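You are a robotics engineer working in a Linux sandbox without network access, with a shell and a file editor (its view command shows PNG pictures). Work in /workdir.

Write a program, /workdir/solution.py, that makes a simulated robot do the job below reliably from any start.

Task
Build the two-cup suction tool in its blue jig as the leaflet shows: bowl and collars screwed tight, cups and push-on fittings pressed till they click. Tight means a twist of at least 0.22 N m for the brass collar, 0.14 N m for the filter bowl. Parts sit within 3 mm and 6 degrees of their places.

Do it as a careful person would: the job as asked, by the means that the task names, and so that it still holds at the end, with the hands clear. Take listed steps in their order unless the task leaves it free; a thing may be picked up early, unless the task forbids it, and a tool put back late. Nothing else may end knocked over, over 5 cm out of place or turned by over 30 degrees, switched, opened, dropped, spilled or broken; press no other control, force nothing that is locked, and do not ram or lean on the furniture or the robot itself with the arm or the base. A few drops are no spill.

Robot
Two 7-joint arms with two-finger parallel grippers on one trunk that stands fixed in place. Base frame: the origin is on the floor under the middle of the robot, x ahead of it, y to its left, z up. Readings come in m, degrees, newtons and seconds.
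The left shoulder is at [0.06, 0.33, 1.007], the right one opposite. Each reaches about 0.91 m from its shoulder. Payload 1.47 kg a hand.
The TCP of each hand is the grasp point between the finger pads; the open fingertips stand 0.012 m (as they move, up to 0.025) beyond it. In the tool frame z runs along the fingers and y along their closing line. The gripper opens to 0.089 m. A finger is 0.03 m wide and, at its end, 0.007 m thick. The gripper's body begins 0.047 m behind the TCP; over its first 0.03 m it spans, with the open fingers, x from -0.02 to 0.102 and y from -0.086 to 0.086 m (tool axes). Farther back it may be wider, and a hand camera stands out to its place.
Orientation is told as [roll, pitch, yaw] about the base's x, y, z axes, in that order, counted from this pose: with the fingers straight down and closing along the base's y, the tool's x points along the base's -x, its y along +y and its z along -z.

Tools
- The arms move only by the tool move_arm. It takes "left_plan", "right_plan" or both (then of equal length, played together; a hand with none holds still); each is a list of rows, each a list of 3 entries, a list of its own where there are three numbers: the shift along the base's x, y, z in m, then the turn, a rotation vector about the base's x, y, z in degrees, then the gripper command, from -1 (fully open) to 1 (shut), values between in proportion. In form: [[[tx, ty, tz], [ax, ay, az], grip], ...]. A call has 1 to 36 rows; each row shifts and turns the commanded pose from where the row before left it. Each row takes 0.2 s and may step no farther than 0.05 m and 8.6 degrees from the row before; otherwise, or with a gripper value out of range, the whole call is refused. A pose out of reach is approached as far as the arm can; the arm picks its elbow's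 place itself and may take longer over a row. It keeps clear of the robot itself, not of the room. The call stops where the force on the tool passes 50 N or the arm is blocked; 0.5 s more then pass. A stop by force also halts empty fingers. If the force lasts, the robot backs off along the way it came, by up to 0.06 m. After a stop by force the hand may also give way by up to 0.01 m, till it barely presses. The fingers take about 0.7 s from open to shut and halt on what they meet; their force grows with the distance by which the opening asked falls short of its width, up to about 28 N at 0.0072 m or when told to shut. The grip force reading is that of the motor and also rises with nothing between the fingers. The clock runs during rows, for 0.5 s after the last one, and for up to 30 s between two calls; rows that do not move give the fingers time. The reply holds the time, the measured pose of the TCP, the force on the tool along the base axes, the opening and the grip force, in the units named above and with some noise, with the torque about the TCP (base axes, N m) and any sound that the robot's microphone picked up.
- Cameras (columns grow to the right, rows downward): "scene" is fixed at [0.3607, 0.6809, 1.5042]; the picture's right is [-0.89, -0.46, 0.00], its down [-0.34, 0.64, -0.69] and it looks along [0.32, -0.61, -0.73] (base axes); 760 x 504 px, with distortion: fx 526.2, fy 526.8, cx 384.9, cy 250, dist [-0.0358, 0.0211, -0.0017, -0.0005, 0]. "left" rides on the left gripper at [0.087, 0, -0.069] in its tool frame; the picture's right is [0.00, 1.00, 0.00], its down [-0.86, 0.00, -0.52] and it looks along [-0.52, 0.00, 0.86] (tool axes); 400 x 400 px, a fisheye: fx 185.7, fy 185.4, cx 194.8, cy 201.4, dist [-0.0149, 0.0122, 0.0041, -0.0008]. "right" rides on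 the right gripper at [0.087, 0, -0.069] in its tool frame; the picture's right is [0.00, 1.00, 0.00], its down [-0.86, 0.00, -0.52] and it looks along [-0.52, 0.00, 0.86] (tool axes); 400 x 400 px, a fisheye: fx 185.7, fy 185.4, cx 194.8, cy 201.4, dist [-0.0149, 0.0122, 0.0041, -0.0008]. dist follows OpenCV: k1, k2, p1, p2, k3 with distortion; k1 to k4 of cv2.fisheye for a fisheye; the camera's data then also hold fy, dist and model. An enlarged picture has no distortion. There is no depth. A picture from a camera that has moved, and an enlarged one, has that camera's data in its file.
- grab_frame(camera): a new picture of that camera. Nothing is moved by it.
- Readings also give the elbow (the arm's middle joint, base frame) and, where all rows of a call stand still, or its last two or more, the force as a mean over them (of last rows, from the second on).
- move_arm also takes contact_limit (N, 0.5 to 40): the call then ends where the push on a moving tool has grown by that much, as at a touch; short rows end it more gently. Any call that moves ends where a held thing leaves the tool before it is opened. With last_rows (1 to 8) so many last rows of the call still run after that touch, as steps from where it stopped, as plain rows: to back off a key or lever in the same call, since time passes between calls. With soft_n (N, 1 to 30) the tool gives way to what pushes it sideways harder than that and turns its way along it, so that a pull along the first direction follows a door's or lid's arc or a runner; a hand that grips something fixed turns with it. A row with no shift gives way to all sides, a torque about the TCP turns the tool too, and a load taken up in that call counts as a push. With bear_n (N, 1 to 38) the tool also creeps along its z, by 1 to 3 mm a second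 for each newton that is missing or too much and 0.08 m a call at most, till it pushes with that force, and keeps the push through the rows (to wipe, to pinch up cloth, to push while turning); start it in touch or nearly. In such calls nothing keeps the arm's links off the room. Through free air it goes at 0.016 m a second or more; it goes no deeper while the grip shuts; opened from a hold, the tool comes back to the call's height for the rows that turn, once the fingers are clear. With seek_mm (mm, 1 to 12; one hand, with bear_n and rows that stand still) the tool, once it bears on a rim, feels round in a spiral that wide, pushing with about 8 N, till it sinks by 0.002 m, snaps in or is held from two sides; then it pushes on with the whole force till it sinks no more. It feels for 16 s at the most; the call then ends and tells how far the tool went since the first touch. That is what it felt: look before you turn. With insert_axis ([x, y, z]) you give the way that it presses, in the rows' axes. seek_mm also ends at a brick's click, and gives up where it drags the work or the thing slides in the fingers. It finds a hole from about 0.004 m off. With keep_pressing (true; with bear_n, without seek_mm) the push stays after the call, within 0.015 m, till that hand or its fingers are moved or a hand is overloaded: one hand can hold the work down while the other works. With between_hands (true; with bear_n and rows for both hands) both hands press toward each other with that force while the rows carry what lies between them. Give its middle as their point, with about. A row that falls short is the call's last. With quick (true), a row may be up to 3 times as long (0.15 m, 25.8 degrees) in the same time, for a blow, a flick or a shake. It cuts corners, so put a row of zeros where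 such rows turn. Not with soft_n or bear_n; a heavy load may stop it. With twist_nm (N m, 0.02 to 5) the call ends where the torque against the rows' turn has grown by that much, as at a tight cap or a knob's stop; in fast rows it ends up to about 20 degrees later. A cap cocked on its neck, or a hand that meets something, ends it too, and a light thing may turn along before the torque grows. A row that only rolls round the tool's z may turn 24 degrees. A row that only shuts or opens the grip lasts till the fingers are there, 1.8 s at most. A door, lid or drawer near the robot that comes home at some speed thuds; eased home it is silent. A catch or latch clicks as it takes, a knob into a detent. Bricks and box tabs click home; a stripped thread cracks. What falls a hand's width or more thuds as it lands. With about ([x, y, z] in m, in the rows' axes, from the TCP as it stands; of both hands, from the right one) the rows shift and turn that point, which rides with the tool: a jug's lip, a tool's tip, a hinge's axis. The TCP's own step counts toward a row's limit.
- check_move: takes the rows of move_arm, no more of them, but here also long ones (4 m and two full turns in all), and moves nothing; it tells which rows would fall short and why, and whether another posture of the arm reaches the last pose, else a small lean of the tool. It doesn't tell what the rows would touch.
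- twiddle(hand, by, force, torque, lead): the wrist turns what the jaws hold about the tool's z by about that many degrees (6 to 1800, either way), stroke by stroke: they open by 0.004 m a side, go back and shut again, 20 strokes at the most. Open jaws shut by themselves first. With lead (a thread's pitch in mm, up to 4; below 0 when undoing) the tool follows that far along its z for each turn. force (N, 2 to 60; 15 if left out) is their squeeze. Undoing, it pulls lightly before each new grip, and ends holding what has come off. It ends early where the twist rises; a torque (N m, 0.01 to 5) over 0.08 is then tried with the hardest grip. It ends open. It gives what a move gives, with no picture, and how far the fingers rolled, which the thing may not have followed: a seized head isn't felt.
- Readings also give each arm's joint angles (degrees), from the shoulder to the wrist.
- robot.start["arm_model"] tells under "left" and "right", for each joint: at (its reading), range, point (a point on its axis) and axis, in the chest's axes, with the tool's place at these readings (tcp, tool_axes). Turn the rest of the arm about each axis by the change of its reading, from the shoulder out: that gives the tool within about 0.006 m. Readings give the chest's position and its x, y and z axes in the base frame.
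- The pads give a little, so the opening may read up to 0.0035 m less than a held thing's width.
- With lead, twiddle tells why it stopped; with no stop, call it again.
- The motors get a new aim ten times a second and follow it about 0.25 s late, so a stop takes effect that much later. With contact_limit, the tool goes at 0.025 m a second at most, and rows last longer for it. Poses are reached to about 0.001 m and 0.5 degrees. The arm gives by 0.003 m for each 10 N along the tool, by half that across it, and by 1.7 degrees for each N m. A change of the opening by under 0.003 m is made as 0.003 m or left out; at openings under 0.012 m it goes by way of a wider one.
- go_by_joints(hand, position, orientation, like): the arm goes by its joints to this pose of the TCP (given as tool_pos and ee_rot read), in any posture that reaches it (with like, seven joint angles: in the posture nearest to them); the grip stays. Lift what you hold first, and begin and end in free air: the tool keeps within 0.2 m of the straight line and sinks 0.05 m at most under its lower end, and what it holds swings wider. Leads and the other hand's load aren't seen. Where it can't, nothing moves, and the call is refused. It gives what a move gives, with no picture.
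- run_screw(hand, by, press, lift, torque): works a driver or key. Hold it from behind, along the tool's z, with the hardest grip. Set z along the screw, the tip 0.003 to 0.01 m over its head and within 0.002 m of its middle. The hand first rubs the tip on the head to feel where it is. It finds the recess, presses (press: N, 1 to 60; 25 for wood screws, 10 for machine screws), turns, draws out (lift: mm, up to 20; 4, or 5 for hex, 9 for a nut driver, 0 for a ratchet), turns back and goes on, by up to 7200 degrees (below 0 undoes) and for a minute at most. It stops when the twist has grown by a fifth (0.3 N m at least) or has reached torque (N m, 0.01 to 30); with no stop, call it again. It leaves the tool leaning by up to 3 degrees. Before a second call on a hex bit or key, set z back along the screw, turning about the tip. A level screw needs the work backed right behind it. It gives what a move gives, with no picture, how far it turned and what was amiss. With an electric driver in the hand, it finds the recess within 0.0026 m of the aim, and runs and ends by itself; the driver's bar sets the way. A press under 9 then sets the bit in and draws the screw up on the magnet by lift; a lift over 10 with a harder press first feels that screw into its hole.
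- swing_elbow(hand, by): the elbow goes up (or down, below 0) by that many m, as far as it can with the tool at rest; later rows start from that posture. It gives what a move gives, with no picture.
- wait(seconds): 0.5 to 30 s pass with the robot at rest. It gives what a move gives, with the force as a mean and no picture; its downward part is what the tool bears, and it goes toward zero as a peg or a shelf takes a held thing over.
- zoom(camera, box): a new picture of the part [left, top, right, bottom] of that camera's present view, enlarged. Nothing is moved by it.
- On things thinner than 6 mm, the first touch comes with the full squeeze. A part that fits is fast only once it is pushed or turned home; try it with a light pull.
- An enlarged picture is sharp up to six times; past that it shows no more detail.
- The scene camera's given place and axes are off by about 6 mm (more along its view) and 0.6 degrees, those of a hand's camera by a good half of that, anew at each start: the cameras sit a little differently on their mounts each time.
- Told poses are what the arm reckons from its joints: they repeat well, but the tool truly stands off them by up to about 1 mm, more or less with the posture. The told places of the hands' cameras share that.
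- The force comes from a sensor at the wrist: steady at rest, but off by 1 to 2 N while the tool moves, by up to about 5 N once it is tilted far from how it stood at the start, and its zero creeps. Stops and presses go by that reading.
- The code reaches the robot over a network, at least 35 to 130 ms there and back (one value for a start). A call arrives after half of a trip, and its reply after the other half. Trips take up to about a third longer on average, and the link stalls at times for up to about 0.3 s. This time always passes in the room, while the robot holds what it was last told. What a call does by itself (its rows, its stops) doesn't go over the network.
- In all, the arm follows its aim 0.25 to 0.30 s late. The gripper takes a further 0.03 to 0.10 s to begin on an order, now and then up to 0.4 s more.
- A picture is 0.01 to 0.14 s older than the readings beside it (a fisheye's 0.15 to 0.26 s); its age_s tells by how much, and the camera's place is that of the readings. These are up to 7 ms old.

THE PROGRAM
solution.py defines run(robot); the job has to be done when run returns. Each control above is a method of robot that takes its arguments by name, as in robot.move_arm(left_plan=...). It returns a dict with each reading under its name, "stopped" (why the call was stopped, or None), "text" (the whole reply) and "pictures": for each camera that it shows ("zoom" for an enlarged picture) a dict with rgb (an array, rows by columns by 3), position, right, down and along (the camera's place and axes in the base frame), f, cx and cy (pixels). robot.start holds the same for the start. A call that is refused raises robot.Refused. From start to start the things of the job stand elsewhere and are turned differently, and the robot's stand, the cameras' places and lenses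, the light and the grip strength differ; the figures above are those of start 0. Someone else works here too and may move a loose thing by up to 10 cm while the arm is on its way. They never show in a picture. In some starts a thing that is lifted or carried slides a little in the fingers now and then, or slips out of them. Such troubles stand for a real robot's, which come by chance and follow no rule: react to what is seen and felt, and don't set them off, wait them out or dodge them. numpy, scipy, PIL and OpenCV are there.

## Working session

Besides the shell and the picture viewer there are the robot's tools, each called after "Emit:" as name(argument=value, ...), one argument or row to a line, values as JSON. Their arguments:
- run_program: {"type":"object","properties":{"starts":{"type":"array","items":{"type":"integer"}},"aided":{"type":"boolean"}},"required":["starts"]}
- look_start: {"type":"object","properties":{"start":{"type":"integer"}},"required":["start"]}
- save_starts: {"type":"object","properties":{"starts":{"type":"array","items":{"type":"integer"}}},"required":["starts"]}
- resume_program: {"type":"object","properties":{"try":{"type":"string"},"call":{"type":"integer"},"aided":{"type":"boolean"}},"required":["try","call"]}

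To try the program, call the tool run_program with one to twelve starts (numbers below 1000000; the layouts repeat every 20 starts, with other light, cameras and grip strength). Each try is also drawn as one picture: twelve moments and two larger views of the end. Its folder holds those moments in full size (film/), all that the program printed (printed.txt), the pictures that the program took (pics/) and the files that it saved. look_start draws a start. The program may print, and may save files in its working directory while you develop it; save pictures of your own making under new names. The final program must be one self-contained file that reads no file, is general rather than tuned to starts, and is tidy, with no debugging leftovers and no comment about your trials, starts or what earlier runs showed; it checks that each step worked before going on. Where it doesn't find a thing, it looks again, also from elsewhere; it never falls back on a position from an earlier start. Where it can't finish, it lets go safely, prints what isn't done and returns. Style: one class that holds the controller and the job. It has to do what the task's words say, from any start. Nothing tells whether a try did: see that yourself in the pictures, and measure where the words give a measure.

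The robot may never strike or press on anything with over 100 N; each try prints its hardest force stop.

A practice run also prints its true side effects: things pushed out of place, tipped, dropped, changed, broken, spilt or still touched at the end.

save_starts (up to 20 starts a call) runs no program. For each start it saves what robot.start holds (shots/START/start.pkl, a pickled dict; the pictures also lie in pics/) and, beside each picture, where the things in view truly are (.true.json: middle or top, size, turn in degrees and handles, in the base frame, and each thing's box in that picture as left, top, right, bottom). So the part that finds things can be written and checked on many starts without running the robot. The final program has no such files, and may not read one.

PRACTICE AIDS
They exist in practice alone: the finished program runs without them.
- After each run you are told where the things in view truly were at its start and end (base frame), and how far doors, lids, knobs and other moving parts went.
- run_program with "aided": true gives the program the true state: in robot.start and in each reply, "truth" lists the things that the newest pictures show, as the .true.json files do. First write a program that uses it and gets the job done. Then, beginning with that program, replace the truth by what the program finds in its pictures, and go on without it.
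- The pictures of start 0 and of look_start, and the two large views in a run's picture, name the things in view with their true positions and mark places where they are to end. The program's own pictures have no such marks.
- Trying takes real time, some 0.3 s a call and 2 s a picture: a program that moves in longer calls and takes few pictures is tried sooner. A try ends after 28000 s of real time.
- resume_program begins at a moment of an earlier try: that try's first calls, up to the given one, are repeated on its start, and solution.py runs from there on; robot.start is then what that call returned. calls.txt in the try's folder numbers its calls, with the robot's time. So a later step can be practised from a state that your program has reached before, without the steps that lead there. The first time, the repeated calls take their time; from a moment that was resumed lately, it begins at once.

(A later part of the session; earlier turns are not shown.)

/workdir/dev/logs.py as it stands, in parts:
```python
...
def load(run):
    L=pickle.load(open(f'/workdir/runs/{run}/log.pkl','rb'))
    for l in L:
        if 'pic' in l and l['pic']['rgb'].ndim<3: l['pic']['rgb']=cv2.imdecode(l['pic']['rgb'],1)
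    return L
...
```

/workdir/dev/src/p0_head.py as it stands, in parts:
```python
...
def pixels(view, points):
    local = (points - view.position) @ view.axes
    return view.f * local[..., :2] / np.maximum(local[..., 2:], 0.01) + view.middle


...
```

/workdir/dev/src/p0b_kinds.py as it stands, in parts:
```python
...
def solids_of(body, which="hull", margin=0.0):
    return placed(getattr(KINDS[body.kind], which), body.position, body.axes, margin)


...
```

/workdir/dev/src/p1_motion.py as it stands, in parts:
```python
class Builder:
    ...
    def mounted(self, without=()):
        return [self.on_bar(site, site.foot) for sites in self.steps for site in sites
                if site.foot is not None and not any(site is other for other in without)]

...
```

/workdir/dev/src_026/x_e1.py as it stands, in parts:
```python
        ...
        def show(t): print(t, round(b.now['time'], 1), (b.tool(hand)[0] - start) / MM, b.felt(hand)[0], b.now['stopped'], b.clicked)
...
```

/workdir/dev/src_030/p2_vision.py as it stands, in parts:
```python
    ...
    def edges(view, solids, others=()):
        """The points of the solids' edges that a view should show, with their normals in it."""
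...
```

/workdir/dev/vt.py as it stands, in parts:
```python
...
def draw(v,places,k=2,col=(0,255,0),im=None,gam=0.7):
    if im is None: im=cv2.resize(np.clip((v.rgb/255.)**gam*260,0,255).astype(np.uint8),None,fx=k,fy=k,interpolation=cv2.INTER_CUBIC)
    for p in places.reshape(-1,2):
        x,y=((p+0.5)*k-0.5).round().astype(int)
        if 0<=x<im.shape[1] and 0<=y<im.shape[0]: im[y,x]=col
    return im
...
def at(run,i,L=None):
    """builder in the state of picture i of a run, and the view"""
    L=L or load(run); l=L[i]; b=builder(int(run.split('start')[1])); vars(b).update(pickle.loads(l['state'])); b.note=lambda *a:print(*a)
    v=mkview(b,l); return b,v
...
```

```bash
cd /workdir/dev/src; cat p4_find.py p5_parts.py x_log.py x_res.py x_run.py x_chaos.py
```

```text
    # ---- finding the jig, the leaflet and the table's edge

    @staticmethod
    def plain_tints(view):
        """Brightness and two hues of each pixel against the picture's usual colour."""
        return (np.log((view.image / np.median(view.image, (0, 1)) + 0.1) / 1.1) @ HUES).astype(np.float32)

    def find_jig(self, view):
        """The jig, from the two blue blocks at the ends of its bar, or None."""
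        tints, top = self.plain_tints(view), self.table.z + BAR_TOP
        blue = cv2.dilate((tints[..., 1] < -0.25).astype(np.uint8), np.ones((5, 5)))
        spots = on_level(view, cv2.connectedComponentsWithStats(blue)[3][1:], top)
        best, found = 0.45, None
        for a, b in combinations(spots, 2):
            if not 0.24 < np.linalg.norm(a - b) < 0.33:
                continue
            jig = Record(kind="jig", position=(a + b) / 2, axes=turn([0, 0, heading(a - b) - 90]))
            edge = self.edges(view, placed(BAR[:1] + STAND, jig.position, jig.axes))

            def where(edge, change):
                return pixels(view, moved(edge.points, change, jig.position))

            changes = np.array([(x, y, 0, 0, 0, yaw) for x, y in grid(18, 3, 2) for yaw in range(-4, 5, 2)])
            change, share = self.fit([edge], where, [9, 9, 0, 0, 0, 3], self.search(edge, where, changes), (2, 1.5))
            if share > best:
                best, found = share, shifted(jig, change, jig.position)
        if found is not None:
            head = np.hstack([grid(0.008, 0.004, 2) + (0, 0.06), np.full((25, 1), 0.005)])
            near, far = (sample(tints, pixels(view, found.position + side * head @ found.axes.T))[:, 0].mean()
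                         for side in (np.array([1, 1, 1]), np.array([-1, -1, 1])))
            found.axes = found.axes @ turn([0, 0, 0 if near > far else 180])
        return found

    def find_leaflet(self, view):
        """The leaflet, from the outline of its bright front behind the jig, or None."""
        tints = cv2.GaussianBlur(self.plain_tints(view), (0, 0), 1)
        paper = tints[..., 0] + tints[..., 1]
        foot = [[(0, y, 6 * way) for y in range(-195, 200, 30)] for way in (1, -1)]
        sides = [[(0, side * (210 - 6 * way), z) for z in range(15, 200, 25) for side in (-1, 1)] for way in (1, -1)]
        rim = np.concatenate([foot, sides], 1) * MM @ SHEET[0].axes.T
        places = np.array(list(product(np.arange(0.05, 0.42, 0.007), np.arange(-0.35, 0.36, 0.009), [-BAR_TOP])))
        best, found = 0.06, None
        for yaw in range(-45, 46, 2):
            axes = turn([0, 0, yaw])
            values = sample(paper, pixels(view, (self.jig.position + places)[:, None, None] + rim @ axes.T))
            scores = np.clip(values[:, 0] - values[:, 1], -0.15, 0.15).mean(1)
            if scores.max() > best:
                best, found = scores.max(), Record(kind="leaflet", position=self.jig.position + places[scores.argmax()], axes=axes)
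        return found

    def find_front(self, view):
        """Where the table ends toward the robot."""
        xs = self.jig.position[0] - np.arange(0.06, 0.45, 0.003)
        ys = self.jig.position[1] + np.arange(-0.35, 0.35, 0.01)
        places = pixels(view, np.stack(np.broadcast_arrays(xs[:, None], ys, self.table.z), -1))
        seen = sample((~cover(view, view.fingers)).astype(np.float32), places) > 0.9
        seen &= ((places > 0) & (places < view.image.shape[1::-1])).all(2)
        grey = (np.abs(sample(self.plain_tints(view), places)) < (0.45, 0.12, 0.08)).all(2)
        ended = (grey & seen).sum(1) <= 0.4 * seen.sum(1)
        return xs[ended.argmax() if ended.any() else -1]

    def register(self, hand, views):
        """Lays the bar onto views of it by moving the jig and a hand's camera; tells the share that fits."""
        jig, arm = self.jig, self.arms[hand]
        bar, stand = (placed(solids, jig.position, jig.axes) for solids in (BAR, STAND))
        edges = [self.edges(self.corrected(view, arm.eye), bar, stand) for view in views]
        for index, edge in enumerate(edges):
            places = pixels(edge.view, edge.points)
            shift = self.search(edge, lambda _, step: places + step, grid(36, 2, 2))
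            edge.stance, edge.target = 12 + 3 * (index // 2), places + shift

        def where(edge, change):
            view = self.corrected(copy(edge.view), change[6:12])
            return pixels(view, moved(edge.points, change, jig.position) + change[edge.stance:][:3] * MM)

        def misses(change):
            return np.concatenate([(where(e, change) - e.target).mean(0) for e in edges] + [change / (spread + 1e-3)])

        spread = np.array([5, 5, 0, 0, 0, 1] + [3, 3, 3, 0.4, 0.4, 0.4] + [0.5] * (3 * len(views) // 2))
        start = least_squares(misses, np.zeros(len(spread)), loss="soft_l1").x
        change, share = self.fit(edges, where, spread, start, (4, 3, 2, 2, 1.5))
        arm.eye, self.jig = change[6:12], shifted(jig, change, jig.position)
        self.note("register", hand, share, change[:12], np.abs(change[12:]).max())
        return share

    def calibrate(self, hand):
        """Finds from views of the bar how a hand's camera sits and where the jig is for that arm."""
        tries = [(0.0, self.arms[hand].eye, self.jig)]
        for _ in range(3):
            views = self.bar_views(hand)
            for _ in range(2 if len(views) > 4 else 0):
                tries.append((self.register(hand, views), self.arms[hand].eye, self.jig))
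            share, self.arms[hand].eye, self.jig = max(tries, key=lambda attempt: attempt[0])
            if share > 0.68:
                return
        if share < 0.5:
            raise RuntimeError(f"the {hand} camera does not show the bar well enough")

    # ---- finding parts

    def prepare(self, view, level):
        """Readies a view for finding parts that rest at a level; tells whether it shows enough of the table.

        Clear are the pixels that nothing hides at that level; plain are those of them whose
        colour can be trusted, with neither the floor nor the leaflet behind.
        """
        places = np.stack(np.meshgrid(*map(np.arange, view.image.shape[1::-1])), -1)
        points, fixed = on_level(view, places, self.table.z), self.obstacles([*self.loose, self.leaflet])
        load = self.arms[view.hand].load
        near = view.fingers + ([] if load is None else placed(solids_of(load), *view.tool, 0.003))
        table = self.on_table(points, 0.004) & ~cover(view, solids_of(self.leaflet, margin=0.007) if self.leaflet else [])
        bare = table & ~cover(view, fixed + near)
        if bare.mean() < 0.08:
            return False
        view.level, view.clear = level, ~cover(view, [s for s in fixed if top_of(s) > level + 0.003] + near)
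        view.plain, view.scale = view.clear & table, view.f * MM / ((points[bare].mean(0) - view.position) @ view.axes[:, 2])
        view.evidence = self.evidence(self.tints(view, bare), view.plain)
        return True

    def on_table(self, points, margin):
        aside = np.abs(points[..., 1] - self.jig.position[1])
        return (points[..., 0] > self.table.front + margin) & (aside < BENCH - margin)

    def tints(self, view, bare):
        """Brightness and two hues of each pixel against the table round it."""
        small = cv2.resize(view.image, None, fx=0.25, fy=0.25, interpolation=cv2.INTER_AREA)
        seen = cv2.resize(bare.astype(np.uint8), small.shape[1::-1], interpolation=cv2.INTER_NEAREST) > 0
        usual = np.median(small[seen], 0)
        small = np.clip(np.where(seen[..., None], 150 * small / usual, 150), 1, 255).round().astype(np.uint8)
        reach = int(min(14 * view.scale, 60)) + 1
        small = cv2.medianBlur(np.pad(small, ((reach,), (reach,), (0,)), constant_values=150), 2 * reach + 1)
        ground = cv2.blur(small[reach:-reach, reach:-reach] / 150, (5, 5)) * usual
        ratio = np.log((view.image / cv2.resize(ground, bare.shape[::-1]) + 0.1) / 1.1)
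        return ratio @ HUES

    @staticmethod
    def evidence(tints, mask):
        """For each paint a map, from -1 up, of how much likelier it is than the table or anything else."""
        logs = {paint: -4 * np.log1p((((tints - mean) / spread) ** 2).sum(2) / 5) - np.log(spread).sum()
                for paint, (mean, spread) in PAINTS.items()}
        other = np.logaddexp(logs.pop("table"), 0.5)
        return {paint: (np.clip((log - other) / 3, -1, 2) * mask).astype(np.float32) for paint, log in logs.items()}

    def match(self, view, body, slack=14):
        """Slides a part's painted outline over the evidence: its best score, and the part there."""
        far = np.linalg.norm(middle(body) - view.position)
        centre = pixels(view, middle(body))
        scale = np.linalg.norm(pixels(view, on_level(view, centre, view.level + 0.012) + MM * np.eye(3)) - centre, axis=1).max()
        half, slack = int(34 * scale), int(slack * scale)
        shrink = max(scale / 0.8, 1)
        solids = sorted(solids_of(body, "look"), key=lambda s: -np.linalg.norm(s.centre - view.position))
        size = int(2 * half / shrink) + 1
        solids = [s for s in solids if s.paint != "inner"]
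        labels, paints = np.zeros((size, size), np.uint8), sorted({s.paint for s in solids})
        for solid in solids:
            if solid.paint != "hole" or np.linalg.norm(solid.centre - view.position) < far:
                corners = (silhouette(view, solid) - centre + half) / shrink
                cv2.fillConvexPoly(labels, np.round(16 * corners).astype(np.int32), paints.index(solid.paint) + 1, shift=4)
        steps = np.arange(size + 2 * int(slack / shrink)) * shrink - half - int(slack / shrink) * shrink
        window = (np.stack(np.meshgrid(steps, steps), -1) + centre).astype(np.float32)
        scores = sum(cv2.matchTemplate(cv2.remap(view.evidence[paint], window, None, cv2.INTER_LINEAR),
                                       (labels == index + 1).astype(np.float32), cv2.TM_CCORR)
                     for index, paint in enumerate(paints) if paint != "hole")
        _, score, _, place = cv2.minMaxLoc(scores)
        point = on_level(view, centre + steps[list(place)] + half, middle(body)[2])
        found = Record(kind=body.kind, position=body.position + point - middle(body), axes=body.axes)
        return score * (shrink / scale) ** 2, score / max((labels > 0).sum(), 1), found

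    def refine(self, view, body, slack):
        """A resting part laid onto its edges in a picture, the share of them that fits, and their length."""
        turning = not KINDS[body.kind].round or abs(body.axes[2, 2]) < 0.5
        pivot, others = middle(body), solids_of(self.jig)
        edge = self.edges(view, solids_of(body, "look"), others)
        if len(edge.points) < 20:
            return body, 0.0, 0.0

        def where(edge, change):
            return pixels(view, moved(edge.points, change, pivot))

        shifts = np.pad(grid(slack, 1.5, 2), ((0, 0), (0, 4)))
        steps = pixels(view, pivot + shifts[:, :3] * MM) - pixels(view, pivot)
        turns = np.outer((-12, -6, 0, 6, 12) if turning else (0,), np.eye(6)[5])
        scores = np.array([self.contrast(edge, where(edge, spin) + steps[:, None]).mean(1) for spin in turns])
        best = np.unravel_index(scores.argmax(), scores.shape)
        body = shifted(body, turns[best[0]] + shifts[best[1]], pivot)
        pivot, edge = middle(body), self.edges(view, solids_of(body, "look"), others)
        change, share = self.fit([edge], where, [3, 3, 0, 0, 0, 6 * turning], reaches=(3, 2, 1.5, 1.5))
        return shifted(body, change, pivot), share, edge.length

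    def explain(self, view, kind, point):
        """The resting part of a kind that best explains the colours and edges round a point, or None."""
        guesses = []
        for group in postures(kind):
            matches = [self.match(view, resting(kind, axes, point)) for axes in group]
            scores = np.array([match[0] for match in matches])
            peaks = (scores >= np.roll(scores, 1)) & (scores >= np.roll(scores, -1)) | (scores > 0.97 * scores.max())
            for index, slack in product([i for i in np.argsort(-scores) if peaks[i] and scores[i] > 50][:4], (1.5, 6)):
                body, share, length = self.refine(view, matches[index][2], slack)
                score, fill, _ = self.match(view, body, 0)
                body.merit, body.quality = score + 5 * length * (share - 0.7), share * np.clip(2 * fill + 0.3, 0, 1)
                guesses.append(body)
        return max(guesses, key=lambda body: body.merit, default=None)

    def find_parts(self, view, kinds):
        """The loose parts that a picture shows, each with a weight: how well it shows them."""
        guesses, parts = [], []
        for kind in kinds:
            known = KINDS[kind]
            blurred = cv2.GaussianBlur(view.evidence[known.mark], (0, 0), 2 * view.scale)
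            _, _, stats, centres = cv2.connectedComponentsWithStats((blurred > 0.15).astype(np.uint8))
            for centre in centres[1:][stats[1:, cv2.CC_STAT_AREA] > 50 * view.scale ** 2]:
                point = on_level(view, centre, view.level + known.girth.min() / 2) - known.girth.min() / 2 * UP
                guesses.append(self.explain(view, kind, point))
        taken = np.zeros_like(view.clear)
        for body in sorted(filter(None, guesses), key=lambda body: -body.merit):
            mask = cover(view, solids_of(body))
            if (mask & taken).sum() < 0.25 * mask.sum():
                taken |= cv2.dilate(mask.astype(np.uint8), np.ones((5, 5))) > 0
                body.quality *= self.share_on(view, view.clear, body) ** 2 * min(4 * self.share_on(view, view.plain, body), 1)
                sight = view.position - middle(body)
                body.weight = body.quality ** 2 * unit(sight)[2] * min(view.f * MM / np.linalg.norm(sight), 2)
                if body.quality > 0.3 and body.merit > 80 and self.supported(body, view.level):
                    parts.append(body)
        return parts

    @staticmethod
    def share_on(view, mask, body):
        """The share of a part's outline that lies on a mask of a picture."""
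        block = solids_of(body)[0]
        return min((cover(view, [block]) & mask).sum() / cv2.contourArea(silhouette(view, block)), 1)

    def supported(self, body, level):
        """Whether the table or the jig is there to bear a part that rests at a level."""
        under = np.append(middle(body)[:2], level - 0.001)
        if level > self.table.z:
            return self.gap(under[None, None], solids_of(self.jig), 0.01)[0] < 0.003
        return self.on_table(under, -0.004)

    def take_in(self, view):
        """Brings the list of loose parts up to date with a picture."""
        if not self.prepare(view, self.table.z):
            return
        found, kept = self.find_parts(view, COUNTS), []
        for old in self.loose:
            same = [new for new in found if np.linalg.norm(middle(new) - middle(old)) < 0.017]
            if same:
                found = [new for new in found if not any(new is other for other in same)]
                if same[0].weight > 0.8 * old.weight:
                    vars(old).update(vars(same[0]))
                    found += same[1:]
            elif self.on_bench(old) and self.share_on(view, view.plain, old) > 0.6 and self.match(view, old, 3)[1] < 0.05:
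                self.last_seen = middle(old)
                continue
            kept.append(old)
        self.loose = kept + found

    def search_jig(self, view, kind, sightings):
        """Looks for a part on the jig's plate and bar; it counts once two views from different sides agree."""
        for level in self.table.z + np.array([PLATE_TOP, BAR_TOP]):
            for part in self.find_parts(view, [kind]) if self.prepare(view, level) else []:
                part.sight, part.urgency = unit(view.position - middle(part)), 2
                if part.quality < 0.55:
                    continue
                same = [other for other in sightings if np.linalg.norm(middle(part) - middle(other)) < 0.004
                        and part.axes[2] @ other.axes[2] > 0.9 and part.sight @ other.sight < 0.95]
                sightings.append(part)
                if same and all(np.linalg.norm(middle(part) - middle(other)) > 0.017 for other in self.loose):
                    self.loose.append(max([part] + same, key=lambda body: body.quality))


import pickle, traceback, time as _time
np.set_printoptions(precision=3, suppress=True, linewidth=200)
NAMES={'guide bush':'bush','stem spring':'spring','stem sleeve':'sleeve','filter element':'filter','brass collar':'collar','bellows cup':'cup','filter bowl':'bowl','vacuum sensor':'sensor','vacuum ejector':'ejector','bronze silencer':'silencer'}
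class Logged(Builder):
    def __init__(self, robot):
        self.log = []; self.truth = robot.start.get('truth'); self.notes = open('notes.txt', 'w'); self.states = {}
        outer = self
        class Proxy:
            start = robot.start; Refused = robot.Refused
            def __getattr__(s, name):
                def f(**k):
                    r = getattr(robot, name)(**k)
                    if r.get('pictures'): outer.truth = r.get('truth')
                    outer.calls += 1
                    if r.get('stopped') and not any(w in r['stopped'] for w in ('torque grew', 'push', 'force on the tool changed')): outer.note('STOP', r['stopped'][:150])
                    h = [l for l in r['text'].splitlines() if 'heard' in l]
                    if h: outer.note('HEARD', h)
                    return r
                return f
        self.calls = 0
        super().__init__(Proxy())
    def note(self, *a):
        print(self.calls, round(self.now['time']), *[round(x, 3) if isinstance(x, float) else x for x in a], file=self.notes, flush=True)
    def state(self):
        return pickle.dumps({k: getattr(self, k, None) for k in ('arms', 'table', 'jig', 'leaflet', 'loose', 'steps', 'last_seen', 'clicked', 'sought', 'errand', 'shunned')})
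    def view(self, hand, picture):
        pic = dict(picture); pic['rgb'] = cv2.imencode('.png', pic['rgb'])[1]
        tag = [f.name for f in traceback.extract_stack() if f.name not in ('view', 'zoom')][-1]
        lens = {h: self.arms[h].lens for h in HANDS}
        for h in HANDS: self.arms[h].lens = lens[h] and {k: v for k, v in lens[h].items() if k in ('f', 'cx', 'cy')}
        self.log.append(dict(tag=tag, hand=hand, pic=pic, tool=self.tool(hand), width=self.width(hand), truth=self.truth,
                             q=self.now[hand + '_joint angles'], call=self.calls, state=self.state(), time=self.now['time']))
        return super().view(hand, picture)
    def take_in(self, view):
        super().take_in(view)
        T = [t for t in self.truth or [] if t['name'] in NAMES]
        for p in self.loose:
            if p.weight and T and getattr(p, 'told', None) is not p.position:
                p.told = p.position
                t = min(T, key=lambda t: np.linalg.norm(middle(p) - t['centre'])); e = (middle(p) - t['centre']) / MM
                if np.linalg.norm(e) > 3.5 or NAMES[t['name']] != p.kind: self.note('MISFIND', len(self.log) - 1, p.kind, t['name'], e, p.quality, p.weight)
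    def check_bar(self, view):
        super().check_bar(view)
        T = [t for t in self.truth or [] if t['name'] == 'tool bar']
        if T: self.note('barerr', ((self.jig.position - T[0]['centre']) / MM)[:2].round(1))
    def check_load(self, hand, view):
        p = in_room(self.arms[hand].load, *view.tool)
        super().check_load(hand, view)
        T = [t for t in self.truth or [] if NAMES.get(t['name']) == p.kind]
        if T:
            t = min(T, key=lambda t: np.linalg.norm(middle(p) - t['centre'])); e = (t['centre'] - middle(p)) / MM @ view.tool[1]
            tilt = t['tilt'] - np.degrees(np.arccos(np.clip(p.axes[2, 2], -1, 1)))
            self.note('SLID' if np.linalg.norm(e) > 2.5 or abs(tilt) > 3 else 'inhand', len(self.log) - 1, e.round(1), round(tilt))
    def screw(self, site):
        super().screw(site); self.note('screwed', site.kind, [(t['centre'], t['tilt']) for t in self.truth or [] if NAMES.get(t['name']) == site.kind])
    def advance(self, sites):
        self.states[self.calls] = self.state(); self.note('advance', sites[0].kind, len(self.loose))
        return super().advance(sites)
    def hunt(self, kind):
        self.note('HUNT', kind, self.last_seen); r = None
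        try: r = super().hunt(kind); return r
        finally: self.note('HUNTED', r, [(t['centre'], t['tilt']) for t in self.truth or [] if NAMES.get(t['name']) == kind])
    def save(self):
        pickle.dump(self.log, open('log.pkl', 'wb')); pickle.dump(self.states, open('states.pkl', 'wb'))

def resumed(robot, run, call):
    s = int(run.split('start')[1])
    start = dict(robot.start)
    start.setdefault('arm_model', pickle.load(open(f'/workdir/shots/{s % 20}/start.pkl', 'rb'))['arm_model'])
    class R:
        Refused = robot.Refused
        def __getattr__(self, n): return getattr(robot, n)
    r = R(); r.start = start
    b = Logged(r); b.calls = call
    states = pickle.load(open(f'/workdir/runs/{run}/states.pkl', 'rb'))
    vars(b).update(pickle.loads(states[max(k for k in states if k <= call)]))
    return b

def finish(b):
    try: b.build()
    except Exception as e:
        b.note(traceback.format_exc()); print('FAILED', b.calls, repr(e)[:150])
    b.save()

def run(robot):
    finish(Logged(robot))

class Chaos(Logged):
    def move(self, hand, poses, settle=1, **limits):
        arm = self.arms[hand]
        if not hasattr(self, 'rng'): self.rng = np.random.default_rng(int(self.now['left_tool_pos'][0] * 1e4 + self.now['right_tool_pos'][1] * 1e6) % 100000)
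        if arm.load is None or settle != 2 or len(poses) < 8 or self.rng.random() > 0.22:
            return super().move(hand, poses, settle, **limits)
        k = int(self.rng.integers(1, min(len(poses), 34)))
        rows = self.rows(hand, poses)[:k + 2]; shut, wide = 1 - 2 * arm.opening / OPEN, max(1 - 2 * (arm.move.width + 0.012) / OPEN, -1)
        arm.parked = False
        self.call('move_arm', **{hand + '_plan': [[s.tolist(), t.tolist(), float(shut if i < k else wide)] for i, (s, t) in enumerate(rows)]})
        arm.yaw = poses[len(rows) - 1, 3]
        self.grip(hand, arm.opening); self.call('wait', seconds=1.5)
        self.robot.grab_frame(camera='scene')
        T = [t for t in self.truth if NAMES.get(t['name']) == arm.load.kind]
        t = min(T, key=lambda t: np.linalg.norm((t['centre'] - poses[k, :3])[:2]) + 10 * (t['centre'][2] > 0.8)) if T else None
        self.note('CHAOS', arm.load.kind, 'from', (poses[k, :3] - self.jig.position + (0, 0, 0.066)), 'to', t and ((t['centre'] - self.jig.position + (0, 0, 0.066)), t['tilt']))
        self.now['stopped'] = 'chaos'
        return False

def run(robot):
    finish(Chaos(robot))
```

```bash
cd /workdir/runs/042_start62; grep -E "CHAOS|TROUBLE|SLID|MISFIND|STOP|HUNT|move|HEARD|inspect|advance" notes.txt | head -30; echo; sed -n 60,90p calls.txt | cut -c1-200; cat ../../dev/t39.py ../../dev/t52.py ../../dev/vt.py ../../dev/logs.py
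```

```text
36 57 MISFIND 12 silencer bronze silencer [3.607 0.188 0.   ] 0.875 0.429
70 108 advance filter 15
70 108 move left bowl [  0.891   0.341   0.771 142.5    60.   ] [-0.006 -0.024  0.   ] 27.437
85 151 advance filter 15
85 151 move left bowl [  0.89    0.342   0.771 142.5    60.   ] [-0.006 -0.024  0.   ] 27.329
97 182 advance filter 15
97 182 move left bowl [  0.89    0.342   0.771 142.5    60.   ] [-0.006 -0.024  0.   ] 27.336
109 213 advance filter 15
109 213 move left bowl [  0.89    0.342   0.771 142.5    60.   ] [-0.006 -0.024  0.   ] 27.347
121 242 advance filter 15
121 242 move left bowl [  0.89    0.342   0.771 142.5    60.   ] [-0.006 -0.024  0.   ] 27.294
133 272 advance filter 15
133 272 move left bowl [  0.891   0.342   0.771 142.5    60.   ] [-0.006 -0.024  0.   ] 27.302
145 304 advance filter 15
145 304 move left bowl [  0.89    0.342   0.771 142.5    60.   ] [-0.006 -0.024  0.   ] 27.359
157 335 advance filter 15
157 335 move left bowl [  0.89    0.342   0.771 142.5    60.   ] [-0.006 -0.024  0.   ] 27.279
169 366 advance filter 15
169 366 move left bowl [  0.89    0.342   0.771 142.5    60.   ] [-0.006 -0.024  0.   ] 27.286
181 396 advance filter 15
181 396 move left bowl [  0.89    0.342   0.771 142.5    60.   ] [-0.006 -0.024  0.   ] 27.324
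193 426 advance filter 15
193 426 move left bowl [  0.89    0.342   0.771 142.5    60.   ] [-0.006 -0.024  0.   ] 27.303
205 458 advance filter 15
205 458 move left bowl [  0.89    0.342   0.771 142.5    60.   ] [-0.006 -0.024  0.   ] 27.303
217 490 advance filter 15
217 490 move left bowl [  0.89    0.342   0.771 142.5    60.   ] [-0.006 -0.024  0.   ] 27.334
229 523 advance filter 15
229 523 move left bowl [  0.891   0.342   0.771 142.5    60.   ] [-0.006 -0.024  0.   ] 27.307
241 555 advance filter 15

60 96.1 s move_arm
61 96.2 s zoom
62 97.4 s check_move
63 100.3 s move_arm
64 100.4 s zoom
65 101.4 s check_move
66 104.0 s move_arm
67 104.0 s zoom
68 105.0 s check_move
69 107.8 s move_arm
70 107.9 s zoom
71 127.3 s move_arm
72 127.4 s check_move
73 131.6 s move_arm
74 132.8 s go_by_joints
75 132.9 s check_move
76 138.2 s move_arm
77 138.3 s zoom
78 139.9 s move_arm
79 142.5 s move_arm
80 144.9 s move_arm
81 145.6 s move_arm
82 147.2 s move_arm
83 147.3 s check_move
84 150.7 s move_arm
85 150.7 s zoom
86 165.1 s check_move
87 168.5 s move_arm
88 169.4 s move_arm
89 169.4 s zoom
90 171.0 s move_arm
import sys,pickle,numpy as np
L=pickle.load(open(f'/workdir/runs/{sys.argv[1]}/log.pkl','rb'))
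for i,e in enumerate(L):
    if int(sys.argv[3])<=e['call']<=int(sys.argv[4]):
        print(i,e['tag'],e['call'],round(e['time'],1),e['hand'],e['tool'][0].round(3),[(t['centre'],t['tilt'],t.get('turn')) for t in e['truth'] or [] if sys.argv[2] in t['name']])
from vt import *
from t43 import tell
def state(run,kind):
    S=pickle.load(open(f'/workdir/runs/{run}/states.pkl','rb')); b=builder(int(run.split('start')[1])); vars(b).update(pickle.loads(S[max(S)])); b.note=print
    part=min((p for p in b.loose if p.kind==kind),key=lambda p:np.linalg.norm(middle(p)-b.jig.position)); return b,part
def why(b,part):
    block=solids_of(part)[0]; top=np.append(block.centre[:2],top_of(block)); obs=b.obstacles([part]); rows=[]
    for hand in HANDS:
        poses=touching(top,0,b.yaws(hand,top),range(-60,80,5))
        for p,st in zip(poses,b.strain(hand,poses)):
            if not np.isfinite(st): continue
            pts=hand_points(0); W=p[:3]+pts@attitude(p).T
            D=np.array([distance(W,o) for o in obs]); k,i=np.unravel_index(D.argmin(),D.shape)
            rows.append((round(float(D.min()/MM),1),hand,p[3:].round().tolist(),round(float(st),1),(pts[i]/MM).round().tolist(),((W[i]-b.jig.position)/MM).round().tolist(),float(b.crowding(p,0,[part]))))
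    for r in sorted(rows,key=lambda r:-r[0])[:5]: print('  ',r)
if __name__=='__main__':
  for run,kind in (('037_start35','silencer'),('038_start15','sleeve')):
    b,part=state(run,kind); print(*tell(0,b,part)); why(b,part)
import pickle,numpy as np,time,types,sys,json
from logs import *
np.set_printoptions(precision=2,suppress=True,linewidth=170)
exec(''.join(open('/workdir/dev/src/'+n).read() for n in ('p0_head.py','p0b_kinds.py','p1_motion.py','p2_vision.py','p3_look.py','p4_find.py','p5_parts.py','p6_plan.py','p7_act.py','p8_job.py')))
def builder(s=0):
    return Builder(types.SimpleNamespace(start=pickle.load(open(f'/workdir/shots/{s%20}/start.pkl','rb'))))
def mkview(b,l):
    b.tool=lambda h:l['tool']; b.width=lambda h:l['width']
    v=b.view(l['hand'],l['pic']); v.rgb=l['pic']['rgb']; v.log=l; return v
def draw(v,places,k=2,col=(0,255,0),im=None,gam=0.7):
    if im is None: im=cv2.resize(np.clip((v.rgb/255.)**gam*260,0,255).astype(np.uint8),None,fx=k,fy=k,interpolation=cv2.INTER_CUBIC)
    for p in places.reshape(-1,2):
        x,y=((p+0.5)*k-0.5).round().astype(int)
        if 0<=x<im.shape[1] and 0<=y<im.shape[0]: im[y,x]=col
    return im
def rect(v,o,u,w,ur,wr,k,grid=10):
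    U,V=np.meshgrid(np.arange(ur[0]*k,ur[1]*k)/k,np.arange(wr[0]*k,wr[1]*k)/k)
    P=o+U[...,None]*np.array(u)/1000+V[...,None]*np.array(w)/1000
    im=cv2.remap(v.rgb,pixels(v,P).astype(np.float32),None,cv2.INTER_CUBIC); im=np.clip((im/255.)**0.7*270,0,255).astype(np.uint8); ov=im.copy()
    for a in range(int(np.ceil(ur[0]/grid))*grid,int(ur[1]),grid):
        x=int((a-ur[0])*k); cv2.line(ov,(x,0),(x,im.shape[0]),(0,255,0),1)
        for o_ in (im,ov): cv2.putText(o_,str(a),(x+1,10),0,0.35,(255,255,0),1)
    for a in range(int(np.ceil(wr[0]/grid))*grid,int(wr[1]),grid):
        y=int((a-wr[0])*k); cv2.line(ov,(0,y),(im.shape[1],y),(0,255,0),1)
        for o_ in (im,ov): cv2.putText(o_,str(a),(1,y-1),0,0.35,(255,255,0),1)
    return cv2.addWeighted(im,0.8,ov,0.2,0)
RUNS={0:'016',1:'016',2:'015',3:'016',4:'016',6:'016',8:'016',9:'016',12:'016',15:'016',17:'016'}
def survey(s): return load(f'{RUNS[s]}_start{s}')
def barpos(L):
    p=np.array([t for l in L for t in l['truth'] if t['name']=='tool bar'][0]['centre']); p[2]=0.806; return p
def dimedges(b,v,make,d0,pos,axes,others=()):
    """edge samples with their derivative by the dims"""
    base=placed(make(d0),pos,axes); out=[]
    var=[placed(make(d0+0.01*e),pos,axes) for e in np.eye(len(d0))]
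    P=[];N=[];D=[]
    for i,s in enumerate(base):
        e=b.edges(v,[s],[*(base if s.paint!='inner' else []),*others])
        if not len(e.points): continue
        loc=(e.points-s.centre)@s.axes/np.maximum(s.half,1e-9)
        P.append(e.points);N.append(e.normals); D.append(np.stack([(w[i].centre+(loc*w[i].half)@w[i].axes.T-e.points)/0.01 for w in var],-1))
    return Record(view=v,points=np.vstack(P),normals=np.vstack(N),D=np.vstack(D))

NAMES={'guide bush':'bush','stem spring':'spring','stem sleeve':'sleeve','filter element':'filter','brass collar':'collar','bellows cup':'cup','filter bowl':'bowl','vacuum sensor':'sensor','vacuum ejector':'ejector','bronze silencer':'silencer'}
def truebody(t):
    k=NAMES[t['name']]; c=np.array(t['centre'])
    if t['tilt']>45: ax=turn([0,0,t['yaw']+90])@turn([90,0,0])
    else: ax=turn([0,0,t['yaw']])
    return Record(kind=k,position=c-ax[:,2]*KINDS[k].height/2,axes=ax)
def ready(s):
    """builder with calibrated eyes, and the log"""
    L=survey(s); b=builder(s); c=pickle.load(open('/workdir/dev/cal.pkl','rb'))[s]
    for h in HANDS: b.arms[h].eye=c[h][0]; b.jig=b.arms[h].jig=c[h][1]
    return b,L
def at(run,i,L=None):
    """builder in the state of picture i of a run, and the view"""
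    L=L or load(run); l=L[i]; b=builder(int(run.split('start')[1])); vars(b).update(pickle.loads(l['state'])); b.note=lambda *a:print(*a)
    v=mkview(b,l); return b,v
def truth_near(v,kind,p):
    T=[t for t in v.log['truth'] if NAMES.get(t['name'])==kind]
    return min(T,key=lambda t:np.linalg.norm(p-t['centre'])) if T else None
def crop(im,c,h,size=None):
    c=np.array(c).round().astype(int); o=cv2.getRectSubPix(im,(2*int(h),2*int(h)),(float(c[0]),float(c[1])))
    return o if size is None else cv2.resize(o,(size,size),interpolation=cv2.INTER_AREA)
def world(s):
    w=pickle.load(open('/workdir/dev/world.pkl','rb'))[s]; b=builder(s); b.jig,b.leaflet,b.table.front=w['jig'],w['leaflet'],w['front']
    b.table.sides=b.jig.position[1]+np.array([-0.71,0.71]); b.loose=[truebody(t) for t in w['parts']]; b.note=lambda *a:None; return b
import pickle,cv2,numpy as np,glob,sys
def load(run):
    L=pickle.load(open(f'/workdir/runs/{run}/log.pkl','rb'))
    for l in L:
        if 'pic' in l and l['pic']['rgb'].ndim<3: l['pic']['rgb']=cv2.imdecode(l['pic']['rgb'],1)
    return L
def tile(ims,cols):
    h=max(i.shape[0] for i in ims); w=max(i.shape[1] for i in ims)
    M=np.zeros((h*((len(ims)+cols-1)//cols),w*cols,3),np.uint8)
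    for i,im in enumerate(ims): M[i//cols*h:i//cols*h+im.shape[0],i%cols*w:i%cols*w+im.shape[1]]=im
    return M
def show(ims,cols,out='/workdir/dev/m.png'): cv2.imwrite(out,tile(ims,cols)[...,::-1])
```

```bash
cd /workdir/runs/042_start67; awk '$1>=830' notes.txt | cut -c1-170 | head -150
```

```text
832 1419 turn 139.866 297.601 0.046 [ 1.319 -2.722  0.902] True
836 1430 turn 139.753 167.32 0.02 [ 1.117 -2.622  2.199] True
840 1440 turn 187.266 84.22 -0.172 [ 0.327 -1.322  0.202] False
841 1441 turn 186.066 83.019 0.229 [ 0.622 -0.718 -0.398] True
842 1442 turn 184.083 81.037 0.268 [-0.185 -0.612 -0.298] True
843 1443 turn 181.883 78.837 0.218 [-0.493 -0.305 -0.698] True
844 1444 turn 179.883 76.837 0.168 [-0.5   -0.498 -0.398] True
845 1444 turn 177.9 74.853 0.088 [-0.407 -0.591 -0.399] True
846 1445 turn 175.7 72.653 0.078 [-0.314 -0.183 -0.399] True
847 1447 turn 173.617 70.57 0.229 [ 0.579  0.625 -0.499] True
848 1447 turn 172.017 68.97 0.259 [ 0.074  0.231 -0.399] True
849 1448 turn 170.3 67.253 0.298 [-0.231  0.038 -0.199] True
850 1449 turn 168.3 65.253 0.347 [-1.236 -1.054  0.401] True
852 1452 screwed collar [([0.68, 0.216, 0.878], 0), ([0.68, -0.034, 0.887], 0)]
852 1452 advance cup 2
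852 1452 move left cup [  0.765   0.315   0.768 180.     10.   ] [  0.675   0.217   0.914 180.     10.   ] 0.083
865 1477 sight [-0.075  0.     0.   ]
866 1477 slide [-2  0  1  0  0  0] 1.0
866 1477 load cup [-0.816 -1.006  0.073  0.     0.419  0.   ] 0.406
866 1477 inhand 101 [-0.4  0.7 -0.7] 0
867 1477 bar 377 [4.083 0.72  0.039 0.    0.    0.   ] 0.353
867 1477 barerr [-3.3  1.5]
875 1487 sink False 9.599 [-0.3   -0.001  0.5  ]
876 1488 bear [0.  0.1 0. ] [ 0.698 -0.9    3.099]
877 1489 bear [-0.1  0.1  0. ] [ 0.795 -0.2    5.298]
878 1490 bear [-0.2  0.1  0. ] [-0.506  0.1    7.697]
879 1491 bear [-0.2  0.1  0. ] [-1.907  0.4   10.197]
886 1498 sink False 9.599 [-0.5    0.099  1.3  ]
887 1499 bear [-0.1  0.   0. ] [ 0.798 -0.8    2.899]
888 1500 bear [-0.2  0.  -0.1] [ 0.795 -0.     5.098]
889 1500 bear [-0.2  0.  -0.1] [-0.406  0.2    7.597]
890 1501 bear [-0.2  0.  -0.1] [-1.807  0.6   10.197]
897 1508 sink False 9.299 [0.    0.299 1.2  ]
898 1509 bear [0. 0. 0.] [-1.201  0.499  3.499]
899 1510 bear [-0.1  0.   0. ] [-0.704 -0.1    5.198]
900 1511 bear [-0.1  0.   0. ] [-0.706  0.6    7.497]
901 1512 bear [-0.2  0.   0. ] [-0.109  0.     9.396]
902 1513 bear [-0.2  0.  -0.1] [-1.51   0.3   11.996]
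909 1520 sink False 9.699 [-0.402  0.099  0.699]
910 1521 bear [0.1 0.1 0. ] [ 0.694 -0.8    3.297]
911 1522 bear [0.  0.1 0. ] [-0.707 -0.6    5.797]
912 1523 bear [ 0.   0.1 -0.1] [-0.509 -0.001  7.796]
913 1524 bear [ 0.   0.1 -0.1] [-1.809  0.298 10.395]
920 1531 sink False 9.699 [-0.302  0.099  1.199]
921 1532 bear [ 0.   0.  -0.1] [-1.605  0.299  3.398]
922 1533 bear [-0.2  0.  -0.1] [0.192 0.199 4.996]
923 1534 bear [-0.2  0.  -0.1] [-1.109  0.499  7.496]
924 1535 bear [-0.3  0.  -0.1] [-0.412 -0.2    9.395]
925 1535 bear [-0.2  0.  -0.2] [-2.013  0.1   12.094]
932 1543 sink False 9.599 [-0.502 -0.001  1.299]
933 1544 bear [0.1 0.  0. ] [ 0.294 -0.8    3.197]
934 1545 bear [0. 0. 0.] [ 0.591 -0.1    5.296]
935 1545 bear [-0.1  0.  -0.1] [-0.709  0.299  7.796]
936 1546 bear [-0.1  0.  -0.1] [-2.009  0.499 10.396]
943 1554 sink False 9.599 [-0.204  0.199  1.498]
944 1554 bear [0. 0. 0.] [-1.405  0.299  3.698]
945 1555 bear [-0.2  0.1  0. ] [0.591 0.2   5.296]
946 1556 bear [-0.2  0.   0. ] [-0.709  0.299  7.696]
947 1557 bear [-0.3  0.1 -0.1] [-0.112 -0.2    9.595]
948 1558 bear [-0.3  0.1 -0.1] [-1.713  0.1   12.194]
956 1567 sink True -0.701 [ 2.195 -1.601  3.098]
959 1570 inspect cup 0.137 -0.683
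962 1574 inspect cup 0.085 0.013
965 1581 inspect cup 0.091 0.085
965 1581 TROUBLE the cup does not sit well on its pin
965 1581 advance cup 2
965 1581 move left cup [  0.676   0.217   0.911 195.437   0.   ] [  0.562   0.047   0.766 220.     -0.   ] 1.432
972 1593 TROUBLE the fingers did not close on the cup
973 1595 advance cup 1
973 1595 HUNT cup [0.676 0.217 0.897]
979 1603 inspect cup 0.087 0.155
982 1610 inspect cup 0.087 -0.226
988 1620 inspect cup 0.173 -1.562
991 1624 inspect cup 0.116 -1.747
1084 1782 HUNTED False [([0.68, 0.216, 0.898], 0), ([0.72, -0.309, 0.752], 0)]
1084 1782 move right cup [  0.719  -0.308   0.768 180.     10.   ] [  0.677  -0.034   0.914 195.     10.   ] 0.218
1095 1806 sight [-0.075  0.     0.   ]
1096 1806 slide [-2  0  3  0  0  0] 1.0
1096 1806 load cup [0.229 0.033 0.047 0.    0.547 0.   ] 0.341
1096 1806 inhand 135 [1.9 0.3 0.5] 0
1097 1806 bar 351 [ 0.437  0.003 -0.262  0.     0.     0.   ] 0.969
1097 1806 barerr [-2.8  1.5]
1104 1815 sink False 12.599 [-0.206 -0.794  0.203]
1105 1816 bear [0.1 0.  0. ] [-0.507 -0.695  2.003]
1106 1817 bear [-0.6 -0.5 -3.9] [2.493 0.405 0.203]
1109 1820 sink False 4.099 [0.294 0.206 0.803]
1110 1820 bear [ 0.2  0.1 -0.1] [-0.207 -0.196  2.802]
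1111 1821 bear [-0.1  0.2 -0.1] [ 0.39  -0.797  4.902]
1112 1822 bear [ 0.   0.2 -0.1] [-0.51  -0.097  7.202]
1113 1823 bear [ 0.1  0.  -0.1] [-0.013  0.     8.901]
1114 1824 bear [-0.3 -0.1 -0.1] [ 1.984  0.499 10.501]
1118 1828 inspect cup 0.843 1.356
1118 1828 advance cup 0
1122 1831 bar 842 [-0.644 -0.658  0.645  0.     0.     0.   ] 0.818
1122 1831 barerr [-3.5  0.9]
1126 1838 sink False 1.523 [0.102 0.1   1.   ]
1127 1839 bear [-0.5 -0.4  0.1] [0.498 0.5   3.   ]
1128 1840 bear [-0.5 -0.3  0. ] [-0.102 -0.499  5.3  ]
1129 1840 bear [-0.2 -0.2 -0.1] [-1.003 -0.301  7.2  ]
1130 1841 bear [-0.2 -0.1 -0.1] [ 0.493 -0.302  9.199]
1131 1842 bear [-0.3  0.  -0.2] [-0.106 -0.203 10.799]
1133 1844 bear [0. 0. 0.] [-0.2 -0.3  3.2]
1134 1844 bear [-0.2 -0.1  0. ] [ 0.597 -0.001  4.9  ]
1135 1845 bear [-0.3 -0.2  0. ] [-0.003  0.099  6.8  ]
1136 1846 bear [-0.2 -0.1 -0.1] [-0.703 -0.399  9.   ]
1137 1847 bear [ 0.   0.  -0.2] [-0.905 -0.6   11.   ]
1138 1848 bear [ 0.  -0.2 -0.3] [-0.506 -0.502 12.999]
1139 1849 bear [-0.2 -0.3 -0.3] [ 0.989 -0.203 14.599]
1140 1850 bear [ 0.  -0.3 -0.4] [-1.709 -0.904 16.999]
1141 1850 bear [-0.1 -0.3 -0.5] [-0.612 -0.605 19.098]
1142 1851 bear [-0.2 -0.5 -0.5] [ 0.584  0.094 20.798]
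1143 1852 bear [-0.2 -0.7 -0.8] [ 0.184 -0.306 22.098]
1144 1853 bear [-0.1 -0.4 -0.9] [-1.316 -1.705 24.099]
1145 1854 bear [-0.2 -0.3 -1. ] [-0.82  -1.904 26.299]
1146 1855 bear [-0.4 -0.4 -1.1] [ 0.277 -0.806 27.798]
1147 1855 HEARD ['heard: snap']
1147 1855 bear [ 0.  -1.1 -1.9] [-0.523 -1.106 29.198]
1149 1857 STOP stopped in row 3 (right hand): the held thing left the tool; the commanded pose is now the measured one
1150 1859 advance cup 0
1150 1859 HUNT cup [ 0.719 -0.308  0.752]
1159 1873 inspect cup 0.075 -0.159
1162 1880 inspect cup 0.104 -0.545
1249 2026 HUNTED False [([0.68, 0.216, 0.898], 0), ([0.68, -0.035, 0.897], 0)]
1249 2026 TROUBLE no loose cup is to be seen
1249 2026 advance cup 0
1249 2026 HUNT cup None
1285 2079 inspect cup 0.08 -0.109
1288 2085 inspect cup 0.088 -0.676
1344 2191 HUNTED False [([0.68, 0.216, 0.898], 0), ([0.68, -0.035, 0.897], 0)]
1344 2191 TROUBLE no loose cup is to be seen
1344 2191 advance cup 0
1344 2191 HUNT cup None
1380 2244 inspect cup 0.085 -0.133
1383 2250 inspect cup 0.082 -0.368
1439 2357 HUNTED False [([0.68, 0.216, 0.898], 0), ([0.68, -0.035, 0.897], 0)]
1439 2357 TROUBLE no loose cup is to be seen
1439 2357 advance cup 0
1439 2357 HUNT cup None
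1475 2410 inspect cup 0.076 0.075
1478 2417 inspect cup 0.085 -0.305
1534 2524 HUNTED False [([0.68, 0.216, 0.898], 0), ([0.68, -0.035, 0.897], 0)]
1534 2524 TROUBLE no loose cup is to be seen
1534 2524 advance cup 0
1534 2524 HUNT cup None
1570 2578 inspect cup 0.093 -0.003
1573 2584 inspect cup 0.079 -0.372
1629 2691 HUNTED False [([0.68, 0.216, 0.898], 0), ([0.68, -0.035, 0.897], 0)]
1629 2691 TROUBLE no loose cup is to be seen
1629 2691 advance cup 0
1629 2691 HUNT cup None
```

```bash
cd /workdir/runs/042_start67; grep -E " (move|bar|barerr|register|inspect) " notes.txt | awk '$1<870' | cut -c1-120; cd /workdir/dev; OMP_NUM_THREADS=1 python3 - <<'E'
from vt import *
run='042_start67'; L=load(run)
I=[i for i,l in enumerate(L) if 860<=l['call']<=966]
print([(i,L[i]['tag'],L[i]['call']) for i in I])
ims=[]
for i in I[:6]:
    b,v=at(run,i,L)
    solids=solids_of(b.jig,'look')+[s for p in b.mounted() for s in solids_of(p,'look')]
    e=b.edges(v,solids)
    ims.append(cv2.resize(draw(v,pixels(v,e.points),k=1),(500,500)))
show(ims,3)
E
```

```text
23 36 register left 0.888 [-1.606 -2.252  0.     0.     0.     0.221 -2.154 -0.692  3.27  -0.085  0.382 -0.201] 0.455
23 36 register left 0.893 [-0.004 -0.004  0.     0.    -0.    -0.003 -2.165 -0.685  3.268 -0.084  0.384 -0.2  ] 0.465
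56 84 register right 0.889 [-2.849  0.78   0.     0.     0.    -0.033  0.852 -2.206 -1.966 -0.134 -0.318 -0.066] 0.352
56 84 register right 0.886 [-0.008  0.002  0.    -0.     0.    -0.001  0.859 -2.205 -1.967 -0.134 -0.319 -0.066] 0.353
68 106 move left filter [  0.602   0.25    0.775 195.      0.   ] [  0.678   0.151   0.85  225.      0.   ] 0.184
82 131 bar 650 [ 2.69  -0.235 -0.115  0.     0.     0.   ] 0.934
82 131 barerr [0.9 1.1]
94 146 inspect filter 0.803 1.819
94 146 move left bowl [  0.66    0.385   0.766 162.281   0.   ] [ 0.577  0.031  0.766 40.     0.   ] 6.536
110 178 move right bowl [  0.566   0.021   0.768 220.338  55.   ] [  0.575  -0.049   0.777 280.    -35.   ] 2.141
128 213 move left bowl [  0.577  -0.059   0.788 264.799   0.   ] [  0.68    0.151   0.862 270.      0.   ] 0.026
145 240 bar 885 [ 0.174 -0.05   0.462  0.     0.     0.   ] 0.829
145 240 barerr [1. 1.]
158 256 inspect bowl 0.821 0.112
162 262 bar 782 [0.609 0.275 0.024 0.    0.    0.   ] 0.891
162 262 barerr [1.6 0.3]
201 362 move left sensor [ 0.484  0.333  0.77  81.264 45.   ] [  0.568  -0.029   0.771  60.    -45.   ] 2.886
217 389 move left sensor [  0.578  -0.014   0.781 269.645   0.   ] [  0.682   0.091   0.848 270.     -0.   ] 0.18
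229 408 bar 462 [-1.079 -0.501  0.015  0.     0.     0.   ] 0.905
229 408 barerr [0.6 0.8]
241 423 inspect sensor 0.847 -0.652
245 426 bar 640 [ 0.801 -0.298  0.169  0.     0.     0.   ] 0.827
245 426 barerr [1.4 0.5]
264 446 move right ejector [  0.543   0.111   0.768 222.762  55.   ] [  0.574  -0.045   0.771 280.    -35.   ] 2.535
283 482 move left ejector [  0.577  -0.059   0.773 100.017  10.   ] [ 0.682  0.031  0.84  90.437 10.   ] 0.417
299 508 bar 331 [-0.259  0.731 -0.124  0.     0.     0.   ] 0.858
299 508 barerr [1.1 1.2]
342 554 inspect ejector 0.868 -0.48
346 558 bar 620 [-0.141 -1.333 -0.108  0.     0.     0.   ] 0.906
346 558 barerr [ 1.  -0.1]
374 587 move left silencer [  0.686   0.283   0.77  253.05  -15.   ] [  0.578  -0.014   0.77  240.    -15.   ] 7.926
378 595 move left silencer [  0.687   0.282   0.771 252.445 -30.   ] [  0.581   0.3     0.771 180.    -30.   ] 8.59
393 619 move left silencer [  0.559   0.3     0.768 179.856  55.   ] [  0.574   0.011   0.772  80.    -35.   ] 2.796
410 651 move left silencer [  0.576   0.029   0.775 154.785  10.   ] [  0.68    0.03    0.869 150.     10.   ] 0.273
422 665 bar 446 [-0.271  1.163 -0.37   0.     0.     0.   ] 0.874
422 665 barerr [0.7 1.1]
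434 680 inspect silencer 0.908 -2.194
438 684 bar 806 [ 0.017 -0.439 -0.135  0.     0.     0.   ] 0.839
438 684 barerr [0.7 0.6]
457 704 move right bush [  0.505  -0.08    0.769 210.     10.   ] [  0.681  -0.035   0.835 210.     10.   ] 2.361
472 731 bar 286 [-2.991  0.679 -0.08   0.     0.     0.   ] 0.92
472 731 barerr [-2.3  1.3]
488 751 inspect bush 0.953 -0.161
488 751 move left bush [  0.474   0.047   0.769 150.     10.   ] [  0.676   0.217   0.835 150.     10.   ] 2.364
502 778 move left bush [  0.521  -0.003   0.769 255.     10.   ] [  0.676   0.215   0.835 255.     10.   ] 2.376
514 801 bar 614 [ 4.011  0.455 -0.002  0.     0.     0.   ] 0.767
514 801 barerr [1.7 0.7]
535 826 inspect bush 0.957 -0.57
535 826 move right spring [  0.8    -0.044   0.773 240.     40.   ] [  0.678  -0.036   0.855 210.     40.   ] 2.765
549 851 bar 459 [-4.423  0.227 -0.104  0.     0.     0.   ] 0.908
549 851 barerr [-2.7  1. ]
558 866 inspect spring 0.838 -0.302
558 866 move left spring [  0.472   0.137   0.771 150.     10.   ] [  0.675   0.218   0.853 150.     10.   ] 1.868
574 894 move left spring [  0.509   0.161   0.771 165.     10.   ] [  0.675   0.217   0.853 165.     10.   ] 1.864
587 916 bar 392 [ 4.181 -0.164 -0.135  0.     0.     0.   ] 0.878
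587 916 barerr [1.5 0.8]
600 934 inspect spring 0.706 0.5
600 934 move right sleeve [  0.613  -0.127   0.775 195.     20.   ] [  0.68   -0.034   0.881 195.     20.   ] 0.453
615 957 bar 523 [-4.529  0.022 -0.002  0.     0.     0.   ] 0.87
615 957 barerr [-3.   0.8]
627 973 inspect sleeve 0.746 0.122
627 973 move left sleeve [  0.563   0.383   0.773 180.     10.   ] [  0.675   0.217   0.879 180.     10.   ] 0.447
641 994 bar 465 [ 4.724 -0.019 -0.25   0.     0.     0.   ] 0.63
641 994 barerr [1.7 0.8]
653 1011 inspect sleeve 0.682 0.098
653 1011 move left collar [  0.787   0.229   0.768 165.     10.   ] [  0.68    0.217   0.909 165.     10.   ] 0.464
665 1028 bar 428 [ 0.203  0.047 -0.118  0.     0.     0.   ] 0.904
665 1028 barerr [1.9 0.9]
677 1042 inspect collar 0.678 -0.131
681 1050 bar 776 [-0.099 -1.077 -0.036  0.     0.     0.   ] 0.872
681 1050 barerr [ 1.8 -0.2]
740 1208 move right collar [  0.533  -0.266   0.768 195.     10.   ] [  0.682  -0.034   0.909 195.     10.   ] 0.283
755 1232 bar 431 [-4.661  0.378 -0.066  0.     0.     0.   ] 0.729
755 1232 barerr [-2.9  1.2]
767 1248 inspect collar 0.828 -0.511
771 1253 bar 546 [-0.401  0.372 -0.004  0.     0.     0.   ] 0.901
771 1253 barerr [-3.3  0.5]
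852 1452 move left cup [  0.765   0.315   0.768 180.     10.   ] [  0.675   0.217   0.914 180.     10.   ] 0.083
867 1477 bar 377 [4.083 0.72  0.039 0.    0.    0.   ] 0.353
867 1477 barerr [-3.3  1.5]
[(101, 'sight', 866), (102, 'sight', 867), (103, 'examine', 959), (104, 'examine', 962), (105, 'examine', 965)]
```

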